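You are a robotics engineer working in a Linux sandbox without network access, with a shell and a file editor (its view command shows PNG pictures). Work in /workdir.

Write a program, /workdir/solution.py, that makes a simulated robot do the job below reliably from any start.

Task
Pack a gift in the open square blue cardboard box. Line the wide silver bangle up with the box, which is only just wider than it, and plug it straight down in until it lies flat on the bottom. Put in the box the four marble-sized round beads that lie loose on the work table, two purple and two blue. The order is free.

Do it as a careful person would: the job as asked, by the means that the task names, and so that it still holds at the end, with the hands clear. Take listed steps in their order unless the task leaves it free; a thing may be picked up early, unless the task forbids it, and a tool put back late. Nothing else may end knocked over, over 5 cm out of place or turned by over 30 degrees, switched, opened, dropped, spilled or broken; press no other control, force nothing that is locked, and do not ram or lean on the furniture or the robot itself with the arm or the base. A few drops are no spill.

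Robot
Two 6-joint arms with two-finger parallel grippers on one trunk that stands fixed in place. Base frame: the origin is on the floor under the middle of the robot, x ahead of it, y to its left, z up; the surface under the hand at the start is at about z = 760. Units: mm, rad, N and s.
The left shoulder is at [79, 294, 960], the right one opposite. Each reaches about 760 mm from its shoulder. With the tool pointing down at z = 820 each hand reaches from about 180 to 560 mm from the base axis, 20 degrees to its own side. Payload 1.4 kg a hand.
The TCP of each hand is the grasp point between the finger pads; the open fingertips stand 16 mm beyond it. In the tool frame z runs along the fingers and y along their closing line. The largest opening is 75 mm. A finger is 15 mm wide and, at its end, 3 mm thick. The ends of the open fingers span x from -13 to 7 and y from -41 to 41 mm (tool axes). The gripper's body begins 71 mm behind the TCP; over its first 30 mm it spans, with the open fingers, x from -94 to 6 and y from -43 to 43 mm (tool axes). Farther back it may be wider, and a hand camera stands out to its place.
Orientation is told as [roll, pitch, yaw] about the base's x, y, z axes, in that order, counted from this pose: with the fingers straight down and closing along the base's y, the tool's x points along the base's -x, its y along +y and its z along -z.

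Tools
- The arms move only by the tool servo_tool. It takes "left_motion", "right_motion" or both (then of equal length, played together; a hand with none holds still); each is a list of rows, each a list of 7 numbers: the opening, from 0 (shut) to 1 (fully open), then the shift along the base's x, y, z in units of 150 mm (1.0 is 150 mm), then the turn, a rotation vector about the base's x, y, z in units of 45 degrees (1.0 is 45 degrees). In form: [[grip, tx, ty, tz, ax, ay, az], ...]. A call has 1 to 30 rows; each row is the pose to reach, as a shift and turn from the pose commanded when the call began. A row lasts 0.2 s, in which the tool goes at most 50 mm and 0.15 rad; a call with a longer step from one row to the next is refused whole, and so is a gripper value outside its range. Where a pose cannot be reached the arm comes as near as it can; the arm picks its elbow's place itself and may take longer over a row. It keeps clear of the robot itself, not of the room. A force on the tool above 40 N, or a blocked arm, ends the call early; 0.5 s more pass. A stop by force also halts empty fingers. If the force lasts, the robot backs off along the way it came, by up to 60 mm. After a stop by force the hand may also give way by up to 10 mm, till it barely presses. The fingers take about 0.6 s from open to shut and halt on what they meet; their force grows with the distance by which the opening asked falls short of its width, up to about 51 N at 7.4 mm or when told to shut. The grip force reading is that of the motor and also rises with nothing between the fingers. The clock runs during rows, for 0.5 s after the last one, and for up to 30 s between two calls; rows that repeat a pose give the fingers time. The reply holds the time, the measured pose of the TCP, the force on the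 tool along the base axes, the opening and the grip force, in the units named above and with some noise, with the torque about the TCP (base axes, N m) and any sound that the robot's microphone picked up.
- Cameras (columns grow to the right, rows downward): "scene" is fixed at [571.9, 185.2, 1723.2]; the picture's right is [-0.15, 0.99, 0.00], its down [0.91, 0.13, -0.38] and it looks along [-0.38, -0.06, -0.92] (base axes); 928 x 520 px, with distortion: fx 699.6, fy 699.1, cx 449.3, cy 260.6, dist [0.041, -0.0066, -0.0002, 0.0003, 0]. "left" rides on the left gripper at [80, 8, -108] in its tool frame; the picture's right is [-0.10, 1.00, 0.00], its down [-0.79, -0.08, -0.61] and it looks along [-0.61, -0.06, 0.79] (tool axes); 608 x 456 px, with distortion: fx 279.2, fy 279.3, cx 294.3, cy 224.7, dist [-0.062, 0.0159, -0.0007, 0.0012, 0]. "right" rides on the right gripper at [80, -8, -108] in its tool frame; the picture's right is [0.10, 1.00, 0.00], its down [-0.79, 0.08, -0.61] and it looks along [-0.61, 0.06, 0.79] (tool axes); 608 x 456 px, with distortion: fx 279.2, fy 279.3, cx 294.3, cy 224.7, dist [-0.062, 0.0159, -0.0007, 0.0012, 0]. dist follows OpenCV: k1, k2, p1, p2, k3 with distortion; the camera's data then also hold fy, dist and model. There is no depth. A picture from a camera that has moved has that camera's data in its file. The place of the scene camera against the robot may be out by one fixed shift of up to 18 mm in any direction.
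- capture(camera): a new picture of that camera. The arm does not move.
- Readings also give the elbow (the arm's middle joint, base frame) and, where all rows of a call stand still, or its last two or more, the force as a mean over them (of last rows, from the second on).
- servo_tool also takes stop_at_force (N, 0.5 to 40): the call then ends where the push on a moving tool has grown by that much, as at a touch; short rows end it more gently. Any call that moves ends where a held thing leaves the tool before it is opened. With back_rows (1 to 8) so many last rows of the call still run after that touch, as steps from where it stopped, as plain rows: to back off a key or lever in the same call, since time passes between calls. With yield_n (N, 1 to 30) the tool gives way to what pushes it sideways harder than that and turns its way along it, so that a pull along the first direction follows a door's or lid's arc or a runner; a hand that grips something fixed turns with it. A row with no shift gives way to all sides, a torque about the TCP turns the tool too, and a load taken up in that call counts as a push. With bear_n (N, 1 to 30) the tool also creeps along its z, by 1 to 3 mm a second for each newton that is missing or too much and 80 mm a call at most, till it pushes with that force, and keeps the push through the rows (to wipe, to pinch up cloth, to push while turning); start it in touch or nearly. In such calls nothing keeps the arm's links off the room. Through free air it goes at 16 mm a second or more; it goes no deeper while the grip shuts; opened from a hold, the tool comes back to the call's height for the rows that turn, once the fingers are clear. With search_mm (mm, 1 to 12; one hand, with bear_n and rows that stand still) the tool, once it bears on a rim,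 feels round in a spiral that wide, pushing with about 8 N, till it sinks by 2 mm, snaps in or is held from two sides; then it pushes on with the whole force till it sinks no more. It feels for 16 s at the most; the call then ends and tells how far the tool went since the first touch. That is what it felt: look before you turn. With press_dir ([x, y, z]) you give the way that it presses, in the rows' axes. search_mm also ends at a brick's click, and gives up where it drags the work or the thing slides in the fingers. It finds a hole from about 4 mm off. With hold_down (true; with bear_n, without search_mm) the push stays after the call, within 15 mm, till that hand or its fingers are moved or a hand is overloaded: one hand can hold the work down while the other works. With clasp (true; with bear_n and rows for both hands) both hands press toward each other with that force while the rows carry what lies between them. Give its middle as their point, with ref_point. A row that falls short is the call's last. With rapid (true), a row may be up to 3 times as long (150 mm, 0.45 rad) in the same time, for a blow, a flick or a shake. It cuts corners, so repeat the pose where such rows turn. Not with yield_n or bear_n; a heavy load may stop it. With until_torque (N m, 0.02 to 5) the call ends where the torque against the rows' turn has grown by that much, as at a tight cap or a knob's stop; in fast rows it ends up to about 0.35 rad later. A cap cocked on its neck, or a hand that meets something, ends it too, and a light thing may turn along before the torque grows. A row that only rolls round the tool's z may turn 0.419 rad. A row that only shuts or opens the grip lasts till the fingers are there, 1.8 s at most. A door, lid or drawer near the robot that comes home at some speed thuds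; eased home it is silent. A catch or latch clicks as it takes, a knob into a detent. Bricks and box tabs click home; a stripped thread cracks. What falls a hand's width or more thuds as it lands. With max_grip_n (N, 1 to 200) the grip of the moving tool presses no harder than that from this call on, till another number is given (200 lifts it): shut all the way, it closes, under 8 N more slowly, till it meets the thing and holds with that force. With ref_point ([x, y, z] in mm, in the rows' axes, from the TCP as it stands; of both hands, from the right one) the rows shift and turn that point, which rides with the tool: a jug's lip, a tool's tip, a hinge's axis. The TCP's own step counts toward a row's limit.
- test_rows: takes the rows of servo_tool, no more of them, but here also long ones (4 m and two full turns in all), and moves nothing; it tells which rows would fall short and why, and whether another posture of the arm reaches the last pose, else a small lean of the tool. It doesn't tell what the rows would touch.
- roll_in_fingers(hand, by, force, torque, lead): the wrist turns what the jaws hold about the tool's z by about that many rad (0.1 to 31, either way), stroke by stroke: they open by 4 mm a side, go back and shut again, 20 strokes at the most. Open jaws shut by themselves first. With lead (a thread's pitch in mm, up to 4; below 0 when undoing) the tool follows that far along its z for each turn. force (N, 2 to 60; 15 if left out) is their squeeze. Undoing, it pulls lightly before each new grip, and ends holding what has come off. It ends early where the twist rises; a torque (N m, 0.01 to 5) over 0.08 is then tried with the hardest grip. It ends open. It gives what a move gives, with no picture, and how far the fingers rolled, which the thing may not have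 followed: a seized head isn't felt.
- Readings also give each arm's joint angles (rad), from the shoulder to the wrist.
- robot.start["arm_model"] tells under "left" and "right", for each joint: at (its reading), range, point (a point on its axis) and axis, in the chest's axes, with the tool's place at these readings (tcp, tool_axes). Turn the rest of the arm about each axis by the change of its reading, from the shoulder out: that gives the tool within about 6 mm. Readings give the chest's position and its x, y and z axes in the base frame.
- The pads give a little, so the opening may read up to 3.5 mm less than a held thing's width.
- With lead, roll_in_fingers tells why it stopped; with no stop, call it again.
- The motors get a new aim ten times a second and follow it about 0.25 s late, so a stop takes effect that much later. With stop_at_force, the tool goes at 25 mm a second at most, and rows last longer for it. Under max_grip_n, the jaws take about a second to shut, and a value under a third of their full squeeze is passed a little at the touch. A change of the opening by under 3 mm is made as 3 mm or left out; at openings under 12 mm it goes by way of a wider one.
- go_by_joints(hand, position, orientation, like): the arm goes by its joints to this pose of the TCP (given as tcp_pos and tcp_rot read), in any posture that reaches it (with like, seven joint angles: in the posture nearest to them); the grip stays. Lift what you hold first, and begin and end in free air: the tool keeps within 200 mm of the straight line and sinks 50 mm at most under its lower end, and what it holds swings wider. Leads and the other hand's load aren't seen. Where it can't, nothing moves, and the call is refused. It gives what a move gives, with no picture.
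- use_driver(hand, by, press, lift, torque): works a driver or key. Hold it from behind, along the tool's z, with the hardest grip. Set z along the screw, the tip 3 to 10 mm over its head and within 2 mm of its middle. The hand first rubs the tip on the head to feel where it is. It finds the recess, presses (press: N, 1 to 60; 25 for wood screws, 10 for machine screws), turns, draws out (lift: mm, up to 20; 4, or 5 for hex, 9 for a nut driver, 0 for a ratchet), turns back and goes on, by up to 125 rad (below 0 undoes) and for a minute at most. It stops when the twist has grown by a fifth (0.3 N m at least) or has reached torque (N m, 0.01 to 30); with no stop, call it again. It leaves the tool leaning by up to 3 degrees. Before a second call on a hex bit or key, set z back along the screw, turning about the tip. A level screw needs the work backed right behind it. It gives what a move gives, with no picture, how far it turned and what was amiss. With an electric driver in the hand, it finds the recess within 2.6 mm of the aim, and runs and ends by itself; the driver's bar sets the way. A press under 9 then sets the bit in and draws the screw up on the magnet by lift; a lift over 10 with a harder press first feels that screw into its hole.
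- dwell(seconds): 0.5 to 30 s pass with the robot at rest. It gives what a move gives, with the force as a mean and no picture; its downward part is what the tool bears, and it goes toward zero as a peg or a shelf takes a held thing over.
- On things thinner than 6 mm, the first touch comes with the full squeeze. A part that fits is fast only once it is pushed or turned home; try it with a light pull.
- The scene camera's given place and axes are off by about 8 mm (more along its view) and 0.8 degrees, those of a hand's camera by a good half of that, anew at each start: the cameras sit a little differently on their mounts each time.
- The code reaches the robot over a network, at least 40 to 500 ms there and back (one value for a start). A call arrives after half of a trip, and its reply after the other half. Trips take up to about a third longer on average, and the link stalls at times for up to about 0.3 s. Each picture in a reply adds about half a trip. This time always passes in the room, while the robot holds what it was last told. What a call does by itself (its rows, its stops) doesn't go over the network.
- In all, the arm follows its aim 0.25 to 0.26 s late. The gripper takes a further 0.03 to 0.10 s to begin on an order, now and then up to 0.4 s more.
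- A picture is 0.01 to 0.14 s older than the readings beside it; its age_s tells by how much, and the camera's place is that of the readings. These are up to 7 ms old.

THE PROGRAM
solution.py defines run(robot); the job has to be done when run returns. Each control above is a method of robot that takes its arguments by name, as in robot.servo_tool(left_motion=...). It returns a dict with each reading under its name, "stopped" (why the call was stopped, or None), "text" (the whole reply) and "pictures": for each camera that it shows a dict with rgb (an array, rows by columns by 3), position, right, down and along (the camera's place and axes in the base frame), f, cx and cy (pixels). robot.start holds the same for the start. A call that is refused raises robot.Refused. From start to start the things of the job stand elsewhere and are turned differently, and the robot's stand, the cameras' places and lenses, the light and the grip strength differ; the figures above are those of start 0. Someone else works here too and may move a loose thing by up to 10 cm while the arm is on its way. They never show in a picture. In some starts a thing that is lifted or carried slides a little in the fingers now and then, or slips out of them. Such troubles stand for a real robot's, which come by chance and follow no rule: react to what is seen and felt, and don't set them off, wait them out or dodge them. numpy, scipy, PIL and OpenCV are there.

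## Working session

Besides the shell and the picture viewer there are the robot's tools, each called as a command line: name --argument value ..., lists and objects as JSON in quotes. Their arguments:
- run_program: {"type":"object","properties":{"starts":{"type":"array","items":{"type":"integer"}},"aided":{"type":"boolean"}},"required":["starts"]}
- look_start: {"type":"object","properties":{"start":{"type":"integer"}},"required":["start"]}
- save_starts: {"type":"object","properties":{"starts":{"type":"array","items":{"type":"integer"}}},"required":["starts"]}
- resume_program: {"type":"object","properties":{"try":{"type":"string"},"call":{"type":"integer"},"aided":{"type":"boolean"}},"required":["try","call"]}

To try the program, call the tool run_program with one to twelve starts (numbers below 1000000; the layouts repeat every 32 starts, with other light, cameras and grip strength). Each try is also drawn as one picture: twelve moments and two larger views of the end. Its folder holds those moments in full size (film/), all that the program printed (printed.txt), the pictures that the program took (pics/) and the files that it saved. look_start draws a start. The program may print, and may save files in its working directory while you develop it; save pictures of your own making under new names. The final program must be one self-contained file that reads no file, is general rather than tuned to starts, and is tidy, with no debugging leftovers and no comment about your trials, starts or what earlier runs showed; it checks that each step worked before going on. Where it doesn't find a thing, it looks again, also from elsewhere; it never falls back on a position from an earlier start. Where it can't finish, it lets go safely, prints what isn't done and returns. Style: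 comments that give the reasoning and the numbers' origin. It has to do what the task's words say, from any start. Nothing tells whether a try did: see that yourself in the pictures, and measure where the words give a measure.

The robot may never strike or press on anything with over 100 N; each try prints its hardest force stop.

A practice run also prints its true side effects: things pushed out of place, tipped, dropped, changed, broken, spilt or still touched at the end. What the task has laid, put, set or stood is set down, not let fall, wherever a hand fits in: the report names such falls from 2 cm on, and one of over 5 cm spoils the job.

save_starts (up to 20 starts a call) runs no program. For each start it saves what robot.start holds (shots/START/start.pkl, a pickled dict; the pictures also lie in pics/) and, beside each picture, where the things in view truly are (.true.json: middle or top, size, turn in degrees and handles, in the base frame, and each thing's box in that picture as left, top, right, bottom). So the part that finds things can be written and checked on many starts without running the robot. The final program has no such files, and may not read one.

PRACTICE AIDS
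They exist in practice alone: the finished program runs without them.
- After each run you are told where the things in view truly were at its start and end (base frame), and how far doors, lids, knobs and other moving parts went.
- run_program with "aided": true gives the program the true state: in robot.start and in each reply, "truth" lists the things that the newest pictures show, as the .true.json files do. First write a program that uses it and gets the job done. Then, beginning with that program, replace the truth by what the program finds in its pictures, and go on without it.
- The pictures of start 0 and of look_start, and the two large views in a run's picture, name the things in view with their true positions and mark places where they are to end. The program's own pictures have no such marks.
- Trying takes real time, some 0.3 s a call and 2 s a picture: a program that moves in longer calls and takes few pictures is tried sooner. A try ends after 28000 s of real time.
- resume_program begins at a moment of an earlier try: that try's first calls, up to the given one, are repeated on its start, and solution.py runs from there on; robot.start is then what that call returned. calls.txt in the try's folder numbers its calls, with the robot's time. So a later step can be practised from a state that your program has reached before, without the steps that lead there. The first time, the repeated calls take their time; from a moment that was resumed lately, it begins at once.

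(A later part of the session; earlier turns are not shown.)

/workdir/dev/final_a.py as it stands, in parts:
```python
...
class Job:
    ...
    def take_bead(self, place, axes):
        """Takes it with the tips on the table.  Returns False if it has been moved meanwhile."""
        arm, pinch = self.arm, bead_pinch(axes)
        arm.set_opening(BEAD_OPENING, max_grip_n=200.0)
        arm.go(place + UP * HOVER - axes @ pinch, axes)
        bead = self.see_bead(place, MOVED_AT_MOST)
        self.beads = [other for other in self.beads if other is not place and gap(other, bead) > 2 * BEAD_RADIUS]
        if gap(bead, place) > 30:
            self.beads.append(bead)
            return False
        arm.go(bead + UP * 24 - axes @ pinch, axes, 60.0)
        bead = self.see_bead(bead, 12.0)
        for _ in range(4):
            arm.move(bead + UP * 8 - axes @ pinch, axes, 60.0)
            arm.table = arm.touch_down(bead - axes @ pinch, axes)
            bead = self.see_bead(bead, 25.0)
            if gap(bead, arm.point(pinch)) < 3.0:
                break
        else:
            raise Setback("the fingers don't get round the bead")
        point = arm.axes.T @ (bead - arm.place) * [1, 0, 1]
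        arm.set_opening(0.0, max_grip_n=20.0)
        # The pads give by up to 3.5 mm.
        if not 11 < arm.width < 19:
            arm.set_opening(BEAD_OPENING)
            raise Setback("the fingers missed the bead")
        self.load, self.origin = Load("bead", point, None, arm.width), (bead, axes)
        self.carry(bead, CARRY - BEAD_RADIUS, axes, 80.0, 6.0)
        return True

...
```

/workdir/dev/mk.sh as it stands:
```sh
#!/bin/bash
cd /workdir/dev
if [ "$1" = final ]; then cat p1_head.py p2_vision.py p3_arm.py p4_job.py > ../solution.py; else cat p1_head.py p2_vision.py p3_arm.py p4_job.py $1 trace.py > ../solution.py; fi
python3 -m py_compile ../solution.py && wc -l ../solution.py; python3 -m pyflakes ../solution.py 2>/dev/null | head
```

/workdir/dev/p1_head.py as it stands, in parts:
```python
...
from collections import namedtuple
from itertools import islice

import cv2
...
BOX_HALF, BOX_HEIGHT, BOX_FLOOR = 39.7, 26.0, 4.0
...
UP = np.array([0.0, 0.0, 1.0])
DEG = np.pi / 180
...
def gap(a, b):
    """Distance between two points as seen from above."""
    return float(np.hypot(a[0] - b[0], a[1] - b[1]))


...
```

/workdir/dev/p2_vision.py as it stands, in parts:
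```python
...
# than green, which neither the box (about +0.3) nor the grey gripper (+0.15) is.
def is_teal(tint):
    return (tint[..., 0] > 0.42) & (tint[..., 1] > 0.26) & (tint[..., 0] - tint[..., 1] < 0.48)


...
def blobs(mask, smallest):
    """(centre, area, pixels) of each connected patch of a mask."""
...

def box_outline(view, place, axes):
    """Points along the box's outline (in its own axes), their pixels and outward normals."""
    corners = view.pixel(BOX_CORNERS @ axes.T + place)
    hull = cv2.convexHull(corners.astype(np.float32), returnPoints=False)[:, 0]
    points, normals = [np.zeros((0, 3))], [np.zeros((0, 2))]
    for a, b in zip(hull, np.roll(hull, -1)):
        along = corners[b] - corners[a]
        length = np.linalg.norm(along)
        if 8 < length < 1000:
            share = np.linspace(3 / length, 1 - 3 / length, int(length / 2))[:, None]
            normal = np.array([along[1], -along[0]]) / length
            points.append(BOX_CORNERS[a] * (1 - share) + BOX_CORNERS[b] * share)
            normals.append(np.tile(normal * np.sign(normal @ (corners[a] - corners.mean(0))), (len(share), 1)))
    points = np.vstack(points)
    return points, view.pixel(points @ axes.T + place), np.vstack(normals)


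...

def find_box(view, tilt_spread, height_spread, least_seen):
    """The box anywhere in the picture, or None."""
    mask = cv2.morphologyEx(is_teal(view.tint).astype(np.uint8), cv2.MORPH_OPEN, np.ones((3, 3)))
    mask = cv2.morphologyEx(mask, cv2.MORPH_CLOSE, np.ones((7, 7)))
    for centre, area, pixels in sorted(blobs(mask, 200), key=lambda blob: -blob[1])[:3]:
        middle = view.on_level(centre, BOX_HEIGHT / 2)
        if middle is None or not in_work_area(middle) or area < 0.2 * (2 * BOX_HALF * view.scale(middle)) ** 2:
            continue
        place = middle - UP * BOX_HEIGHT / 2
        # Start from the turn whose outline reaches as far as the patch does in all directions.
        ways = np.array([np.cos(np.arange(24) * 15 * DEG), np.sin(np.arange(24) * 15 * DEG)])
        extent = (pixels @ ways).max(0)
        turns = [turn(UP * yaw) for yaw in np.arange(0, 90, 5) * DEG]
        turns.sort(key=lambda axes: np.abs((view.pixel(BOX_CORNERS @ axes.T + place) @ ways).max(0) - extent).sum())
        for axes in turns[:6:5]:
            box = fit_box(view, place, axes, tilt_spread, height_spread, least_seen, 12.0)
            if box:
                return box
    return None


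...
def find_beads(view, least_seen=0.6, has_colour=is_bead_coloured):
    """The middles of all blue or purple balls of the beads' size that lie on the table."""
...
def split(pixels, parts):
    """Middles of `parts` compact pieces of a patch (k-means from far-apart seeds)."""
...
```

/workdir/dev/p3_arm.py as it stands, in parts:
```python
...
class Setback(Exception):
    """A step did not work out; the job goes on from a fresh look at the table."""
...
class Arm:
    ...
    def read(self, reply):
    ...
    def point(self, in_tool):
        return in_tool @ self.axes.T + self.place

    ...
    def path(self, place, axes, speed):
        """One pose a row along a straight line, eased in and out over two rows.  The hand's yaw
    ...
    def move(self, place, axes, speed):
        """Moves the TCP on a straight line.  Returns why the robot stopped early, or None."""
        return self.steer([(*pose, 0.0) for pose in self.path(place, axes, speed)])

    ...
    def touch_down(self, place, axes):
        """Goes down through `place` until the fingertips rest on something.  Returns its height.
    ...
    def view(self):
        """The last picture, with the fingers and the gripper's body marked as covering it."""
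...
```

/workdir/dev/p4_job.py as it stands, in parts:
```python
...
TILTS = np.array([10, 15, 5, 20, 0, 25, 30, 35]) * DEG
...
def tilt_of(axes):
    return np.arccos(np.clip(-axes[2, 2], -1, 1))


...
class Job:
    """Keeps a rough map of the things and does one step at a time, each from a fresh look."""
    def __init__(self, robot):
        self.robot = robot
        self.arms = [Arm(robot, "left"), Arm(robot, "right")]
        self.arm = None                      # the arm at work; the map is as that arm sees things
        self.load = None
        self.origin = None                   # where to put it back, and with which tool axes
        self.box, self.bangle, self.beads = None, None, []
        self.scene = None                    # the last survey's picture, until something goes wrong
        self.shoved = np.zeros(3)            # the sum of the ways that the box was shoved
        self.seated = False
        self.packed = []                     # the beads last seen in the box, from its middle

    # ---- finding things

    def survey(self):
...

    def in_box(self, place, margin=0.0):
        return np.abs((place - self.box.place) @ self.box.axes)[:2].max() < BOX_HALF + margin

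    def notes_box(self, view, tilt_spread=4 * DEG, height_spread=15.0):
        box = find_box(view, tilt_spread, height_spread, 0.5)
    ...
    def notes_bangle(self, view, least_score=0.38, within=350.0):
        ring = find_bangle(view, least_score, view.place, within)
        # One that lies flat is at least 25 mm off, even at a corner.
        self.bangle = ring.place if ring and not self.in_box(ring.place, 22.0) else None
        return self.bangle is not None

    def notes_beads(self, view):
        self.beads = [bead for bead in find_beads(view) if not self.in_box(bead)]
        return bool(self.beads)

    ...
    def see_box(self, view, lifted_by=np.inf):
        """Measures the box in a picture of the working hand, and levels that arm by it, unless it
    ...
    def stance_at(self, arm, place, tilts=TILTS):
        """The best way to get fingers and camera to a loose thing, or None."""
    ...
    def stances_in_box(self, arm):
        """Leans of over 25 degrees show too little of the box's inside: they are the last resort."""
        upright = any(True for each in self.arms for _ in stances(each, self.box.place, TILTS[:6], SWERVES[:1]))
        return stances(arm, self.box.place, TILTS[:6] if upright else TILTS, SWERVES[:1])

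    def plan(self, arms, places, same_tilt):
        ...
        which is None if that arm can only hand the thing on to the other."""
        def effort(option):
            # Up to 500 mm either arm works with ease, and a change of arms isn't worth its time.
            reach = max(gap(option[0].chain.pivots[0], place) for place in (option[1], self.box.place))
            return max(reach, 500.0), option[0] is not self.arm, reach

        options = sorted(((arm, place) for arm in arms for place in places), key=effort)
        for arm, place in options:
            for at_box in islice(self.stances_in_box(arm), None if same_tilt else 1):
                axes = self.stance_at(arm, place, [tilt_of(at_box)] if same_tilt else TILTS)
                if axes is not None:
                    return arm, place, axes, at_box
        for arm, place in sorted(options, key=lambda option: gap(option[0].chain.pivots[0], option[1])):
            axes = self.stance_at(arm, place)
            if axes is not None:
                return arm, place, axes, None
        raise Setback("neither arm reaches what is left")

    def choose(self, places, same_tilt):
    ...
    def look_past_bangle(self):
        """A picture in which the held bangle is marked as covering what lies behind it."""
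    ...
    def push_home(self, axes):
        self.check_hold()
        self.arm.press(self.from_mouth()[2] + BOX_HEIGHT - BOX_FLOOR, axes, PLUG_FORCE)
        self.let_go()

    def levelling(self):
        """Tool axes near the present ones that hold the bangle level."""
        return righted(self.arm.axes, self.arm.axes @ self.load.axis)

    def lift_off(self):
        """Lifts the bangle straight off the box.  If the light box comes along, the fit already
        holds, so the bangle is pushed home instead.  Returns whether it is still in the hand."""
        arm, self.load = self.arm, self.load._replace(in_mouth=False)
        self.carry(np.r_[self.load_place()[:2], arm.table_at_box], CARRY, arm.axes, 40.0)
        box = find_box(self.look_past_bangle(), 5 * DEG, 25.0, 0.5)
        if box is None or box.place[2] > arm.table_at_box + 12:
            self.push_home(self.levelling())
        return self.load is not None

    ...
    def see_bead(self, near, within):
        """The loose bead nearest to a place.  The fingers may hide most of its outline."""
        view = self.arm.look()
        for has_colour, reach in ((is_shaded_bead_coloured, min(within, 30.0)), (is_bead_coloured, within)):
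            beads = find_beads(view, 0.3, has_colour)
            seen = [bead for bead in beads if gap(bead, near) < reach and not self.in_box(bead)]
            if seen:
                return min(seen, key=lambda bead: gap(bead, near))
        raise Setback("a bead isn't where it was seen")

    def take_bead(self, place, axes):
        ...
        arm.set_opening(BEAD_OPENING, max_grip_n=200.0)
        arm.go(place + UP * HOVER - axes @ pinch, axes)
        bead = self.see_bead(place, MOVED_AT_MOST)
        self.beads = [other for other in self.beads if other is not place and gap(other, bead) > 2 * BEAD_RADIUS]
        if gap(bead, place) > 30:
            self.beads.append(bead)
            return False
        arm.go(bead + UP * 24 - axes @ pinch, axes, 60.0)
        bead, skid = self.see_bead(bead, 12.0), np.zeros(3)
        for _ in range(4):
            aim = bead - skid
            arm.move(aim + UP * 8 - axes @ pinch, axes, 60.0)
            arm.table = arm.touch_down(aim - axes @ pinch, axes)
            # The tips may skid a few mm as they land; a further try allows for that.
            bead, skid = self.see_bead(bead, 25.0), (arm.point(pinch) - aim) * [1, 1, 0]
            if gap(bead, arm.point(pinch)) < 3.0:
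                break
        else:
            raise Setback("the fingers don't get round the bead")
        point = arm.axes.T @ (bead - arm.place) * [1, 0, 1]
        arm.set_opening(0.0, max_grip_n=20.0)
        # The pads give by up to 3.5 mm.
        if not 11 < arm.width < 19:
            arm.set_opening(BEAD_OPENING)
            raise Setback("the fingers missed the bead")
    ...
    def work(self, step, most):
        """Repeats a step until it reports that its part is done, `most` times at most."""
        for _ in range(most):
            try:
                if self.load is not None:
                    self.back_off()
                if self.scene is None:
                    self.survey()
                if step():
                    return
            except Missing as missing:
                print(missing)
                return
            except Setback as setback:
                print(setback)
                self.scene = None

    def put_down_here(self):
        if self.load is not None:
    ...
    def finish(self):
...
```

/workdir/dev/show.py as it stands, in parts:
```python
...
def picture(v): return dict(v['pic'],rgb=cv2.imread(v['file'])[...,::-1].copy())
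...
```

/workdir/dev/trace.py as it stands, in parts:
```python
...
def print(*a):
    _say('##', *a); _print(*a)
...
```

```bash
cd /workdir/dev; cp p2_vision.py p2_v9.py; cp p4_job.py p4_v10.py; python3 - <<'E'
def sub(f,a,b,n=1):
    s=open(f).read(); assert s.count(a)==n,(f,a,s.count(a)); open(f,'w').write(s.replace(a,b))
sub('p1_head.py','from itertools import islice\n','from itertools import islice, product\n')
f='p2_vision.py'
sub(f,'''def is_teal(tint):
    return (tint[..., 0] > 0.42) & (tint[..., 1] > 0.26) & (tint[..., 0] - tint[..., 1] < 0.48)
''','''def is_teal(tint, strength):
    return (tint[..., 0] > 0.42 * strength) & (tint[..., 1] > 0.26 * strength) & (tint[..., 0] - tint[..., 1] < 0.48)
''')
sub(f,'''def find_box(view, tilt_spread, height_spread, least_seen):
    """The box anywhere in the picture, or None."""
    mask = cv2.morphologyEx(is_teal(view.tint).astype(np.uint8), cv2.MORPH_OPEN, np.ones((3, 3)))
    mask = cv2.morphologyEx(mask, cv2.MORPH_CLOSE, np.ones((7, 7)))
    for centre, area, pixels in sorted(blobs(mask, 200), key=lambda blob: -blob[1])[:3]:
''','''def teal_patches(view):
    """The largest patches of the box's colour.  Bangle and beads cut the box's patch into pieces,
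    which are joined again; they also make it paler, hence the second round."""
    for strength in (1.0, 0.7):
        mask = (is_teal(view.tint, strength) & (view.covered == 0)).astype(np.uint8)
        mask = cv2.morphologyEx(mask, cv2.MORPH_OPEN, np.ones((3, 3)))
        mask = cv2.morphologyEx(mask, cv2.MORPH_CLOSE, np.ones((21, 21)))
        yield from sorted(blobs(mask, 200), key=lambda blob: -blob[1])[:3]


def find_box(view, tilt_spread, height_spread, least_seen):
    """The box anywhere in the picture, or None."""
    for centre, area, pixels in teal_patches(view):
''')
sub(f,'''def box_outline(view, place, axes):
''','''def in_box(box, place, margin=0.0):
    """As seen from above."""
    return np.abs((place - box.place) @ box.axes)[:2].max() < BOX_HALF + margin


def box_outline(view, place, axes):
''')
f='p4_job.py'
sub(f,'''    def in_box(self, place, margin=0.0):
        return np.abs((place - self.box.place) @ self.box.axes)[:2].max() < BOX_HALF + margin

''','')
sub(f,'''not self.in_box(ring.place, 22.0)''','''not in_box(self.box, ring.place, 22.0)''')
sub(f,'''        self.beads = [bead for bead in find_beads(view) if not self.in_box(bead)]
''','''        # Cameras disagree by up to 30 mm, so what lies in the box is best judged within one picture.
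        box = find_box(view, 4 * DEG, 15.0, 0.5) or self.box
        self.beads = [bead for bead in find_beads(view) if not in_box(box, bead)]
''')
sub(f,'''and not self.in_box(bead)]''','''and not in_box(self.box, bead)]''')
sub(f,'''        self.packed = []                     # the beads last seen in the box, from its middle
''','''        self.packed = []                     # the beads last seen in the box, from its middle
        self.chosen = []                     # the arm and the place of this step, once they are chosen
        self.failed = []                     # the choices that ended in a setback
''')
sub(f,'''        def effort(option):
            # Up to 500 mm either arm works with ease, and a change of arms isn't worth its time.
            reach = max(gap(option[0].chain.pivots[0], place) for place in (option[1], self.box.place))
            return max(reach, 500.0), option[0] is not self.arm, reach

        options = sorted(((arm, place) for arm in arms for place in places), key=effort)
        for arm, place in options:
            for at_box in islice(self.stances_in_box(arm), None if same_tilt else 1):
                axes = self.stance_at(arm, place, [tilt_of(at_box)] if same_tilt else TILTS)
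                if axes is not None:
                    return arm, place, axes, at_box
        for arm, place in sorted(options, key=lambda option: gap(option[0].chain.pivots[0], option[1])):
            axes = self.stance_at(arm, place)
            if axes is not None:
                return arm, place, axes, None
        raise Setback("neither arm reaches what is left")
''','''        def effort(option):
            # What has failed twice goes last.  Up to 500 mm either arm works with ease, and a
            # change of arms isn't worth its time.
            arm, place, hands_on = option
            failures = sum(each is arm and gap(where, place) < 35 for each, where in self.failed)
            reach = max(gap(arm.chain.pivots[0], end) for end in (place, place if hands_on else self.box.place))
            return failures // 2, hands_on, max(reach, 500.0), arm is not self.arm, reach

        for arm, place, hands_on in sorted(product(arms, places, (False, True)), key=effort):
            for at_box in [None] if hands_on else islice(self.stances_in_box(arm), None if same_tilt else 1):
                axes = self.stance_at(arm, place, [tilt_of(at_box)] if same_tilt and not hands_on else TILTS)
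                if axes is not None:
                    self.chosen = [(arm, place)]
                    return arm, place, axes, at_box
        raise Setback("neither arm reaches what is left")
''')
sub(f,'''        box = find_box(self.look_past_bangle(), 5 * DEG, 25.0, 0.5)
        if box is None or box.place[2] > arm.table_at_box + 12:
            self.push_home(self.levelling())
''','''        if not self.see_box(self.look_past_bangle(), lifted_by=10.0):
            self.push_home(self.levelling())
''')
sub(f,'''        bead, skid = self.see_bead(bead, 12.0), np.zeros(3)
        for _ in range(4):
            aim = bead - skid
            arm.move(aim + UP * 8 - axes @ pinch, axes, 60.0)
            arm.table = arm.touch_down(aim - axes @ pinch, axes)
            # The tips may skid a few mm as they land; a further try allows for that.
            bead, skid = self.see_bead(bead, 25.0), (arm.point(pinch) - aim) * [1, 1, 0]
            if gap(bead, arm.point(pinch)) < 3.0:
''','''        bead = self.see_bead(bead, 12.0)
        # The tips skid by chance as they land.  The pads reach 7 mm beyond the aim, so 5 mm off still holds.
        for tolerance in (3.0, 3.5, 4.0, 5.0):
            arm.move(bead + UP * 8 - axes @ pinch, axes, 60.0)
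            arm.table = arm.touch_down(bead - axes @ pinch, axes)
            bead = self.see_bead(bead, 25.0)
            if gap(bead, arm.point(pinch)) < tolerance:
''')
sub(f,'''        for _ in range(most):
            try:
                if self.load is not None:''','''        for _ in range(most):
            self.chosen = []
            try:
                if self.load is not None:''')
sub(f,'''                print(setback)
                self.scene = None
''','''                print(setback)
                self.failed += self.chosen
                self.scene = None
''')
E
./mk.sh; awk 'length>120 {print FILENAME": "$0}' p1_head.py p2_vision.py p3_arm.py p4_job.py; grep -n "def lift_off" -A10 p4_job.py; cat inject.py | head -50
```

```text
1694 ../solution.py
462:    def lift_off(self):
463-        """Lifts the bangle straight off the box.  If the light box comes along, the fit already
464-        holds, so the bangle is pushed home instead.  Returns whether it is still in the hand."""
465-        arm, self.load = self.arm, self.load._replace(in_mouth=False)
466-        self.carry(np.r_[self.load_place()[:2], arm.table_at_box], CARRY, arm.axes, 40.0)
467-        if not self.see_box(self.look_past_bangle(), lifted_by=10.0):
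468-            self.push_home(self.levelling())
469-        return self.load is not None
470-
471-    def is_sunk(self, ring, height, lean):
472-        """Whether the bangle is in the box, within these limits of lying flat on its bottom."""

# ---- dev: drop the bangle or a bead once, at a phase chosen by layout
def run(robot):
    job = Job(robot)
    box = [t for t in robot.start['truth'] if t['name'] == 'gift box'][0]['centre']
    PH = {(299, 93): 'bangle near', (414, 48): 'bangle near', (496, 6): 'bangle edge', (435, -146): 'bangle h20', (400, 99): 'bangle h2',
          (351, -75): 'bead half', (465, 106): 'bead wall', (472, 121): 'bead over', (532, 51): 'bead h4', (354, -109): 'bead wall', (360, -37): 'bead half'}
    kind, phase = PH[min(PH, key=lambda k: gap(k, box))].split()
    print('phase', kind, phase)
    state = dict(done=False)
    carry = job.carry
    def drop():
        state['done'] = True
        a = job.arm
        if kind == 'bangle': a.set_opening(20.0); a.set_opening(OPENING)
        else: a.set_opening(13.0, 16.0, 20.0); a.set_opening(0.0)
        print('dropped'); a.look()
        job.check_hold()
    def new_carry(place, rise, axes, *a):
        if not state['done'] and job.load.kind == kind and job.in_box(place):
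            here = job.load_place(); d = level(here - place)
            if phase in ('half', 'near', 'edge', 'wall'):
                carry(place + d * dict(half=85, near=52, edge=30, wall=41)[phase], rise, axes); drop()
            carry(place, rise, axes, *a)
            if phase in (f'h{rise - BOX_HEIGHT:.0f}', 'over'): drop()
        else: carry(place, rise, axes, *a)
    job.carry = new_carry
    job.work(job.bangle_step, 12)
    if kind == 'bead': job.work(job.bead_step, 30)
    job.finish()
```

```bash
cd /workdir/dev; sed -i 's/job.in_box(place)/in_box(job.box, place)/' inject.py; cat > chk.py <<'E'
"""chk.py run: per-start summary from the run folders"""
import sys,glob,os,re
for d in sorted(glob.glob(f'/workdir/runs/{int(sys.argv[1]):03d}_*')):
    print(os.path.basename(d), os.listdir(d) if len(sys.argv)>2 else '', open(d+'/printed.txt').read().split('\n')[:8] if os.path.exists(d+'/printed.txt') else '')
E
python3 chk.py 37 1 | cut -c1-260
```

```text
037_start100 ['film', 'trace.pkl', 'calls.txt', 'solution.py', 'trace.txt', 'printed.txt', 'pics', 'film.png'] ['']
037_start109 ['film', 'trace.pkl', 'calls.txt', 'solution.py', 'trace.txt', 'printed.txt', 'pics', 'film.png'] ['']
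037_start111 ['film', 'trace.pkl', 'calls.txt', 'solution.py', 'trace.txt', 'printed.txt', 'pics', 'film.png'] ["the fingers don't get round the bead", "a bead isn't where it was seen", "a bead isn't where it was seen", "a bead isn't where it was seen", "a bea
037_start98 ['film', 'trace.pkl', 'calls.txt', 'solution.py', 'trace.txt', 'printed.txt', 'pics', 'film.png'] ['']
```

run_program --starts '[111,143,142,141,140,139,138,137]'

```text
start 111: the program ran to its end; ended at 300 s after 224 calls; force stops 0; side effects: none; picture: runs/038_start111/film.png
truly, at the start (base frame, mm): silver bangle middle [408.0, 97.0, 769.0], turned 87.0 degrees; gift box middle [532.0, 51.0, 773.0], turned -129.0 degrees; large amethyst bead middle [437.0, -213.0, 768.0], turned -2.0 degrees; large amethyst bead middle [446.0, 235.0, 768.0], turned 82.0 degrees; large lapis bead middle [376.0, -332.0, 768.0], turned -77.0 degrees; large lapis bead middle [478.0, -110.0, 768.0], turned 12.0 degrees; chain-nose pliers middle [630.0, 97.0, 764.0], turned -90.0 degrees; round pendant blank middle [616.0, -82.0, 761.0], turned -90.0 degrees; peacock pendant middle [638.0, -3.0, 766.0], turned -90.0 degrees; chain-nose pliers handle middle [666.0, 105.0, 764.0], turned to -0.0 degrees (shut 17.0, open 0.0); round-nose pliers handle middle [639.0, -265.0, 764.0], turned to -0.0 degrees (shut 17.0, open 0.0); stone bead link middle [659.0, 13.0, 764.0], turned 90.0 degrees; stone bead link middle [659.0, -18.0, 764.0], turned -90.0 degrees; wire-wrapped silk bead middle [676.0, -44.0, 765.0], turned -91.0 degrees; wire-wrapped silk bead middle [683.0, 34.0, 765.0], turned -128.0 degrees; flat-nose pliers middle [657.0, 323.0, 764.0], turned -18.0 degrees
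truly, at the end (base frame, mm): silver bangle middle [530.0, 67.0, 773.0], turned 89.0 degrees; gift box middle [530.0, 67.0, 773.0], turned -130.0 degrees; large amethyst bead middle [531.0, 54.0, 772.0], turned 57.0 degrees; large amethyst bead middle [551.0, 58.0, 772.0], turned 71.0 degrees; large lapis bead middle [547.0, 83.0, 772.0], turned -6.0 degrees; large lapis bead middle [521.0, 72.0, 772.0], turned 30.0 degrees; leather polishing block middle [620.0, -530.0, 772.0], turned -20.0 degrees; copper disc middle [615.0, 585.0, 761.0], turned -90.0 degrees; steel bench block middle [640.0, 520.0, 769.0], turned -84.0 degrees; turquoise bead middle [625.0, 405.0, 764.0], turned -43.0 degrees; howlite bead middle [610.0, -355.0, 764.0], turned 4.0 degrees
truly, parts that move: chain-nose pliers handle turns from 17 (shut) to 0 (open) degrees: -0 at the start, -0 to -0 on the way, -0 at the end; round-nose pliers handle turns from 17 (shut) to 0 (open) degrees: -0 at the start, -0 to -0 on the way, -0 at the end; flat-nose pliers handle turns from 17 (shut) to 0 (open) degrees: -0 at the start, -0 to -0 on the way, -0 at the end

start 143: the program ran to its end; ended at 297 s after 210 calls; force stops 0; side effects: none; picture: runs/038_start143/film.png
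truly, at the start (base frame, mm): silver bangle middle [408.0, 97.0, 769.0], turned 87.0 degrees; gift box middle [532.0, 51.0, 773.0], turned -129.0 degrees; large amethyst bead middle [437.0, -213.0, 768.0], turned -2.0 degrees; large amethyst bead middle [446.0, 235.0, 768.0], turned 82.0 degrees; large lapis bead middle [376.0, -332.0, 768.0], turned -77.0 degrees; large lapis bead middle [478.0, -110.0, 768.0], turned 12.0 degrees; round pendant blank middle [616.0, -82.0, 761.0], turned -90.0 degrees; peacock pendant middle [638.0, -3.0, 766.0], turned -90.0 degrees; round-nose pliers handle middle [639.0, -265.0, 764.0], turned to -0.0 degrees (shut 17.0, open 0.0); stone bead link middle [659.0, -18.0, 764.0], turned -90.0 degrees; wire-wrapped silk bead middle [676.0, -44.0, 765.0], turned -91.0 degrees; stone bead link middle [659.0, 13.0, 764.0], turned 90.0 degrees; howlite bead middle [610.0, -355.0, 764.0], turned 4.0 degrees; round-nose pliers middle [663.0, -292.0, 764.0], turned 28.0 degrees; stone bead link middle [689.0, -68.0, 764.0], turned 174.0 degrees; steel bench block middle [640.0, 520.0, 769.0], turned -84.0 degrees
truly, at the end (base frame, mm): silver bangle middle [527.0, 61.0, 773.0], turned 89.0 degrees; gift box middle [528.0, 61.0, 773.0], turned -130.0 degrees; large amethyst bead middle [526.0, 48.0, 772.0], turned 50.0 degrees; large amethyst bead middle [550.0, 52.0, 772.0], turned 75.0 degrees; large lapis bead middle [542.0, 78.0, 772.0], turned -52.0 degrees; large lapis bead middle [513.0, 67.0, 772.0], turned 29.0 degrees; leather polishing block middle [620.0, -530.0, 772.0], turned -20.0 degrees; howlite bead middle [610.0, -355.0, 764.0], turned 4.0 degrees
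truly, parts that move: round-nose pliers handle turns from 17 (shut) to 0 (open) degrees: -0 at the start, -0 to -0 on the way, -0 at the end; chain-nose pliers handle turns from 17 (shut) to 0 (open) degrees: -0 at the start, -0 to -0 on the way, -0 at the end; flat-nose pliers handle turns from 17 (shut) to 0 (open) degrees: -0 at the start, -0 to -0 on the way, -0 at the end; kitchen scale tare button slides from 0 (shut) to 2 (open) mm: -0 at the start, -0 to -0 on the way, -0 at the end

start 142: the program ran to its end; ended at 291 s after 218 calls; force stops 0; side effects: none; picture: runs/038_start142/film.png
truly, at the start (base frame, mm): silver bangle middle [501.0, 225.0, 769.0], turned 94.0 degrees; gift box middle [472.0, 121.0, 773.0], turned -11.0 degrees; large amethyst bead middle [444.0, -247.0, 768.0], turned -77.0 degrees; large amethyst bead middle [499.0, 291.0, 768.0], turned -176.0 degrees; large lapis bead middle [398.0, -339.0, 768.0], turned 27.0 degrees; large lapis bead middle [463.0, -69.0, 768.0], turned -82.0 degrees; steel bench block middle [640.0, 570.0, 769.0], turned -84.0 degrees; copper disc middle [615.0, 635.0, 761.0], turned -90.0 degrees
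truly, at the end (base frame, mm): silver bangle middle [482.0, 126.0, 773.0], turned 81.0 degrees; gift box middle [482.0, 126.0, 773.0], turned -11.0 degrees; large amethyst bead middle [488.0, 135.0, 772.0], turned -12.0 degrees; large amethyst bead middle [466.0, 131.0, 772.0], turned 158.0 degrees; large lapis bead middle [475.0, 108.0, 772.0], turned 138.0 degrees; large lapis bead middle [498.0, 111.0, 772.0], turned 100.0 degrees; leather polishing block middle [620.0, -480.0, 772.0], turned -20.0 degrees
truly, parts that move: chain-nose pliers handle turns from 17 (shut) to 0 (open) degrees: -0 at the start, -0 to -0 on the way, -0 at the end; flat-nose pliers handle turns from 17 (shut) to 0 (open) degrees: -0 at the start, -0 to -0 on the way, -0 at the end; round-nose pliers handle turns from 17 (shut) to 0 (open) degrees: -0 at the start, -0 to -0 on the way, -0 at the end; kitchen scale tare button slides from 0 (shut) to 2 (open) mm: -0 at the start, -0 to -0 on the way, -0 at the end

start 141: the program ran to its end; ended at 316 s after 184 calls; force stops 0; side effects: none; picture: runs/038_start141/film.png
truly, at the start (base frame, mm): silver bangle middle [450.0, 244.0, 769.0], turned 151.0 degrees; gift box middle [465.0, 106.0, 773.0], turned -39.0 degrees; large amethyst bead middle [374.0, -281.0, 768.0], turned -136.0 degrees; large amethyst bead middle [460.0, 329.0, 768.0], turned 127.0 degrees; large lapis bead middle [348.0, -203.0, 768.0], turned -134.0 degrees; large lapis bead middle [473.0, -84.0, 768.0], turned -108.0 degrees; round pendant blank middle [616.0, -32.0, 761.0], turned -90.0 degrees; peacock pendant middle [638.0, 47.0, 766.0], turned -90.0 degrees
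truly, at the end (base frame, mm): silver bangle middle [462.0, 113.0, 773.0], turned 133.0 degrees; gift box middle [462.0, 113.0, 773.0], turned -37.0 degrees; large amethyst bead middle [467.0, 124.0, 772.0], turned -71.0 degrees; large amethyst bead middle [444.0, 122.0, 772.0], turned 74.0 degrees; large lapis bead middle [457.0, 102.0, 772.0], turned -98.0 degrees; large lapis bead middle [484.0, 105.0, 772.0], turned -117.0 degrees; leather polishing block middle [620.0, -480.0, 772.0], turned -20.0 degrees; howlite bead middle [610.0, -305.0, 764.0], turned 4.0 degrees
truly, parts that move: chain-nose pliers handle turns from 17 (shut) to 0 (open) degrees: -0 at the start, -0 to -0 on the way, -0 at the end; flat-nose pliers handle turns from 17 (shut) to 0 (open) degrees: -0 at the start, -0 to -0 on the way, -0 at the end; round-nose pliers handle turns from 17 (shut) to 0 (open) degrees: -0 at the start, -0 to -0 on the way, -0 at the end; kitchen scale tare button slides from 0 (shut) to 2 (open) mm: -0 at the start, -0 to -0 on the way, -0 at the end

start 140: the program ran to its end; ended at 196 s after 192 calls; force stops 0; side effects: none; picture: runs/038_start140/film.png
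truly, at the start (base frame, mm): silver bangle middle [317.0, 110.0, 769.0], turned 102.0 degrees; gift box middle [351.0, -75.0, 773.0], turned -127.0 degrees; large amethyst bead middle [365.0, -308.0, 768.0], turned -19.0 degrees; large amethyst bead middle [334.0, 379.0, 768.0], turned -110.0 degrees; large lapis bead middle [441.0, -377.0, 768.0], turned 156.0 degrees; large lapis bead middle [341.0, -158.0, 768.0], turned 65.0 degrees; howlite bead middle [560.0, -355.0, 764.0], turned 4.0 degrees; round-nose pliers handle middle [589.0, -265.0, 764.0], turned to -0.0 degrees (shut 17.0, open 0.0); round-nose pliers middle [613.0, -292.0, 764.0], turned 28.0 degrees; round pendant blank middle [566.0, -82.0, 761.0], turned -90.0 degrees; chain-nose pliers middle [580.0, 97.0, 764.0], turned -90.0 degrees; peacock pendant middle [588.0, -3.0, 766.0], turned -90.0 degrees; chain-nose pliers handle middle [616.0, 105.0, 764.0], turned to -0.0 degrees (shut 17.0, open 0.0); stone bead link middle [609.0, -18.0, 764.0], turned -90.0 degrees; wire-wrapped silk bead middle [626.0, -44.0, 765.0], turned -91.0 degrees; wire-wrapped silk bead middle [633.0, 34.0, 765.0], turned -128.0 degrees
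truly, at the end (base frame, mm): silver bangle middle [350.0, -89.0, 773.0], turned 82.0 degrees; gift box middle [350.0, -89.0, 773.0], turned -128.0 degrees; large amethyst bead middle [336.0, -104.0, 772.0], turned 5.0 degrees; large amethyst bead middle [341.0, -79.0, 772.0], turned 180.0 degrees; large lapis bead middle [351.0, -93.0, 772.0], turned -156.0 degrees; large lapis bead middle [369.0, -75.0, 772.0], turned -159.0 degrees; leather polishing block middle [570.0, -530.0, 772.0], turned -20.0 degrees; howlite bead middle [560.0, -355.0, 764.0], turned 4.0 degrees; round-nose pliers middle [613.0, -292.0, 764.0], turned 28.0 degrees
truly, parts that move: round-nose pliers handle turns from 17 (shut) to 0 (open) degrees: -0 at the start, -0 to -0 on the way, -0 at the end; chain-nose pliers handle turns from 17 (shut) to 0 (open) degrees: -0 at the start, -0 to -0 on the way, -0 at the end; flat-nose pliers handle turns from 17 (shut) to 0 (open) degrees: -0 at the start, -0 to -0 on the way, -0 at the end

start 139: the program ran to its end; ended at 210 s after 238 calls; force stops 0; side effects: none; picture: runs/038_start139/film.png
truly, at the start (base frame, mm): silver bangle middle [455.0, 249.0, 769.0], turned 160.0 degrees; gift box middle [333.0, -83.0, 773.0], turned 129.0 degrees; large amethyst bead middle [291.0, -167.0, 768.0], turned -47.0 degrees; large amethyst bead middle [261.0, 299.0, 768.0], turned -91.0 degrees; large lapis bead middle [347.0, -251.0, 768.0], turned -138.0 degrees; large lapis bead middle [440.0, -124.0, 768.0], turned 76.0 degrees; round pendant blank middle [566.0, -32.0, 761.0], turned -90.0 degrees; peacock pendant middle [588.0, 47.0, 766.0], turned -90.0 degrees; round-nose pliers handle middle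 [589.0, -215.0, 764.0], turned to -0.0 degrees (shut 17.0, open 0.0); chain-nose pliers middle [580.0, 147.0, 764.0], turned -90.0 degrees; howlite bead middle [560.0, -305.0, 764.0], turned 4.0 degrees; stone bead link middle [609.0, 63.0, 764.0], turned 90.0 degrees; round-nose pliers middle [613.0, -242.0, 764.0], turned 28.0 degrees; stone bead link middle [609.0, 32.0, 764.0], turned -90.0 degrees; chain-nose pliers handle middle [616.0, 155.0, 764.0], turned to -0.0 degrees (shut 17.0, open 0.0); wire-wrapped silk bead middle [626.0, 6.0, 765.0], turned -91.0 degrees
truly, at the end (base frame, mm): silver bangle middle [324.0, -81.0, 773.0], turned 115.0 degrees; gift box middle [323.0, -81.0, 773.0], turned 130.0 degrees; large amethyst bead middle [322.0, -102.0, 772.0], turned -29.0 degrees; large amethyst bead middle [308.0, -78.0, 772.0], turned 178.0 degrees; large lapis bead middle [308.0, -94.0, 772.0], turned -107.0 degrees; large lapis bead middle [337.0, -72.0, 772.0], turned 91.0 degrees; leather polishing block middle [570.0, -480.0, 772.0], turned -20.0 degrees; howlite bead middle [560.0, -305.0, 764.0], turned 4.0 degrees; measuring jug middle [620.0, -680.0, 832.0], turned 155.0 degrees; finger ring middle [630.0, -590.0, 762.0], turned -90.0 degrees
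truly, parts that move: round-nose pliers handle turns from 17 (shut) to 0 (open) degrees: -0 at the start, -0 to -0 on the way, -0 at the end; chain-nose pliers handle turns from 17 (shut) to 0 (open) degrees: -0 at the start, -0 to -0 on the way, -0 at the end; flat-nose pliers handle turns from 17 (shut) to 0 (open) degrees: -0 at the start, -0 to -0 on the way, -0 at the end; kitchen scale tare button slides from 0 (shut) to 2 (open) mm: -0 at the start, -0 to -0 on the way, -0 at the end

start 138: the program ran to its end; ended at 271 s after 161 calls; force stops 0; side effects: none; picture: runs/038_start138/film.png
truly, at the start (base frame, mm): silver bangle middle [485.0, 145.0, 769.0], turned -47.0 degrees; gift box middle [500.0, 28.0, 773.0], turned 152.0 degrees; large amethyst bead middle [433.0, -110.0, 768.0], turned -116.0 degrees; large amethyst bead middle [492.0, 352.0, 768.0], turned -118.0 degrees; large lapis bead middle [350.0, -167.0, 768.0], turned -164.0 degrees; large lapis bead middle [315.0, -61.0, 768.0], turned 92.0 degrees; round pendant blank middle [616.0, -82.0, 761.0], turned -90.0 degrees; peacock pendant middle [638.0, -3.0, 766.0], turned -90.0 degrees; round-nose pliers handle middle [639.0, -265.0, 764.0], turned to -0.0 degrees (shut 17.0, open 0.0); stone bead link middle [659.0, -18.0, 764.0], turned -90.0 degrees; chain-nose pliers middle [630.0, 97.0, 764.0], turned -90.0 degrees; wire-wrapped silk bead middle [676.0, -44.0, 765.0], turned -91.0 degrees; howlite bead middle [610.0, -355.0, 764.0], turned 4.0 degrees; round-nose pliers middle [663.0, -292.0, 764.0], turned 28.0 degrees
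truly, at the end (base frame, mm): silver bangle middle [420.0, 61.0, 773.0], turned -47.0 degrees; gift box middle [420.0, 60.0, 773.0], turned 162.0 degrees; large amethyst bead middle [418.0, 59.0, 772.0], turned -71.0 degrees; large amethyst bead middle [401.0, 75.0, 772.0], turned -179.0 degrees; large lapis bead middle [404.0, 45.0, 772.0], turned -131.0 degrees; large lapis bead middle [437.0, 44.0, 772.0], turned 176.0 degrees; leather polishing block middle [620.0, -530.0, 772.0], turned -20.0 degrees; howlite bead middle [610.0, -355.0, 764.0], turned 4.0 degrees
truly, parts that move: round-nose pliers handle turns from 17 (shut) to 0 (open) degrees: -0 at the start, -0 to -0 on the way, -0 at the end; chain-nose pliers handle turns from 17 (shut) to 0 (open) degrees: -0 at the start, -0 to -0 on the way, -0 at the end; flat-nose pliers handle turns from 17 (shut) to 0 (open) degrees: -0 at the start, -0 to -0 on the way, -0 at the end

start 137: the program ran to its end; ended at 301 s after 212 calls; force stops 0; side effects: none; picture: runs/038_start137/film.png
truly, at the start (base frame, mm): silver bangle middle [544.0, 134.0, 769.0], turned 156.0 degrees; gift box middle [512.0, -90.0, 773.0], turned 17.0 degrees; large amethyst bead middle [360.0, -222.0, 768.0], turned 139.0 degrees; large amethyst bead middle [414.0, 418.0, 768.0], turned -131.0 degrees; large lapis bead middle [500.0, -366.0, 768.0], turned 116.0 degrees; large lapis bead middle [371.0, -1.0, 768.0], turned -74.0 degrees; round pendant blank middle [616.0, -82.0, 761.0], turned -90.0 degrees; turquoise bead middle [625.0, 405.0, 764.0], turned -43.0 degrees; round-nose pliers handle middle [639.0, -265.0, 764.0], turned to -0.0 degrees (shut 17.0, open 0.0); peacock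 pendant middle [638.0, -3.0, 766.0], turned -90.0 degrees; copper disc middle [615.0, 585.0, 761.0], turned -90.0 degrees; steel bench block middle [640.0, 520.0, 769.0], turned -84.0 degrees; stone bead link middle [659.0, -18.0, 764.0], turned -90.0 degrees; howlite bead middle [610.0, -355.0, 764.0], turned 4.0 degrees; round-nose pliers middle [663.0, -292.0, 764.0], turned 28.0 degrees; wire-wrapped silk bead middle [676.0, -44.0, 765.0], turned -91.0 degrees
truly, at the end (base frame, mm): silver bangle middle [504.0, -92.0, 773.0], turned 98.0 degrees; gift box middle [503.0, -92.0, 773.0], turned 13.0 degrees; large amethyst bead middle [485.0, -96.0, 772.0], turned 144.0 degrees; large amethyst bead middle [505.0, -96.0, 772.0], turned 146.0 degrees; large lapis bead middle [497.0, -75.0, 772.0], turned -170.0 degrees; large lapis bead middle [515.0, -73.0, 772.0], turned 98.0 degrees; leather polishing block middle [620.0, -530.0, 772.0], turned -20.0 degrees; copper disc middle [615.0, 585.0, 761.0], turned -90.0 degrees; steel bench block middle [640.0, 520.0, 769.0], turned -84.0 degrees; howlite bead middle [610.0, -355.0, 764.0], turned 4.0 degrees; turquoise bead middle [625.0, 405.0, 764.0], turned -43.0 degrees
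truly, parts that move: round-nose pliers handle turns from 17 (shut) to 0 (open) degrees: -0 at the start, -0 to -0 on the way, -0 at the end; chain-nose pliers handle turns from 17 (shut) to 0 (open) degrees: -0 at the start, -0 to -0 on the way, -0 at the end; kitchen scale tare button slides from 0 (shut) to 2 (open) mm: -0 at the start, -0 to -0 on the way, -0 at the end; flat-nose pliers handle turns from 17 (shut) to 0 (open) degrees: -0 at the start, -0 to -0 on the way, -0 at the end; caliper slide slides from 0 (shut) to 100 (open) mm: 22 at the start, 22 to 22 on the way, 22 at the end
```

```bash
cd /workdir/dev; grep -o "Box \[[^]]*\]" ../runs/038_start138/trace.txt | head -8; cat > inject2.py <<'E'

# ---- dev: faults in seeing, chosen by layout
def run(robot):
    global find_box, find_beads, find_bangle
    box = [t for t in robot.start['truth'] if t['name'] == 'gift box'][0]['centre']
    PH = {(299, 93): 'scene blind', (400, 99): 'dip twice', (532, 51): 'scene no box', (351, -75): 'bead twice', (496, 6): 'dip twice'}
    phase = PH[min(PH, key=lambda k: gap(k, box))]
    print('phase', phase)
    job = Job(robot); state = dict(n=0)
    fx, fd, fg = find_box, find_beads, find_bangle
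    if phase.startswith('scene'):
        find_box = lambda view, *a, **k: None if view.size[0] > 700 else fx(view, *a, **k)
    if phase == 'scene blind':
        find_beads = lambda view, *a, **k: [] if view.size[0] > 700 else fd(view, *a, **k)
        find_bangle = lambda view, *a, **k: None if view.size[0] > 700 else fg(view, *a, **k)
    if phase == 'dip twice':
        shove = job.shove
        def new_shove(way, axes):
            state['n'] += 1
            if state['n'] <= 2: raise Setback('injected')
            return shove(way, axes)
        job.shove = new_shove
    if phase == 'bead twice':
        see = job.see_bead
        def new_see(near, within):
            if job.arm.side == 'right' and gap(near, (341, -158)) < 40: raise Setback('injected')
            return see(near, within)
        job.see_bead = new_see
    job.work(job.bangle_step, 12)
    if phase != 'dip twice': job.work(job.bead_step, 30)
    job.finish()
E
./mk.sh inject2.py
```

```text
Box [488.4  46.5 740.5]
Box [485.3  45.1 734.3]
Box [500.9  15.3 765.2]
Box [498.8  17.5 762.9]
Box [419.3  42.4 763.3]
Box [418.3  42.2 764.1]
Box [417.5  41.8 762.5]
Box [417.5  41.9 762.5]
1725 ../solution.py
```

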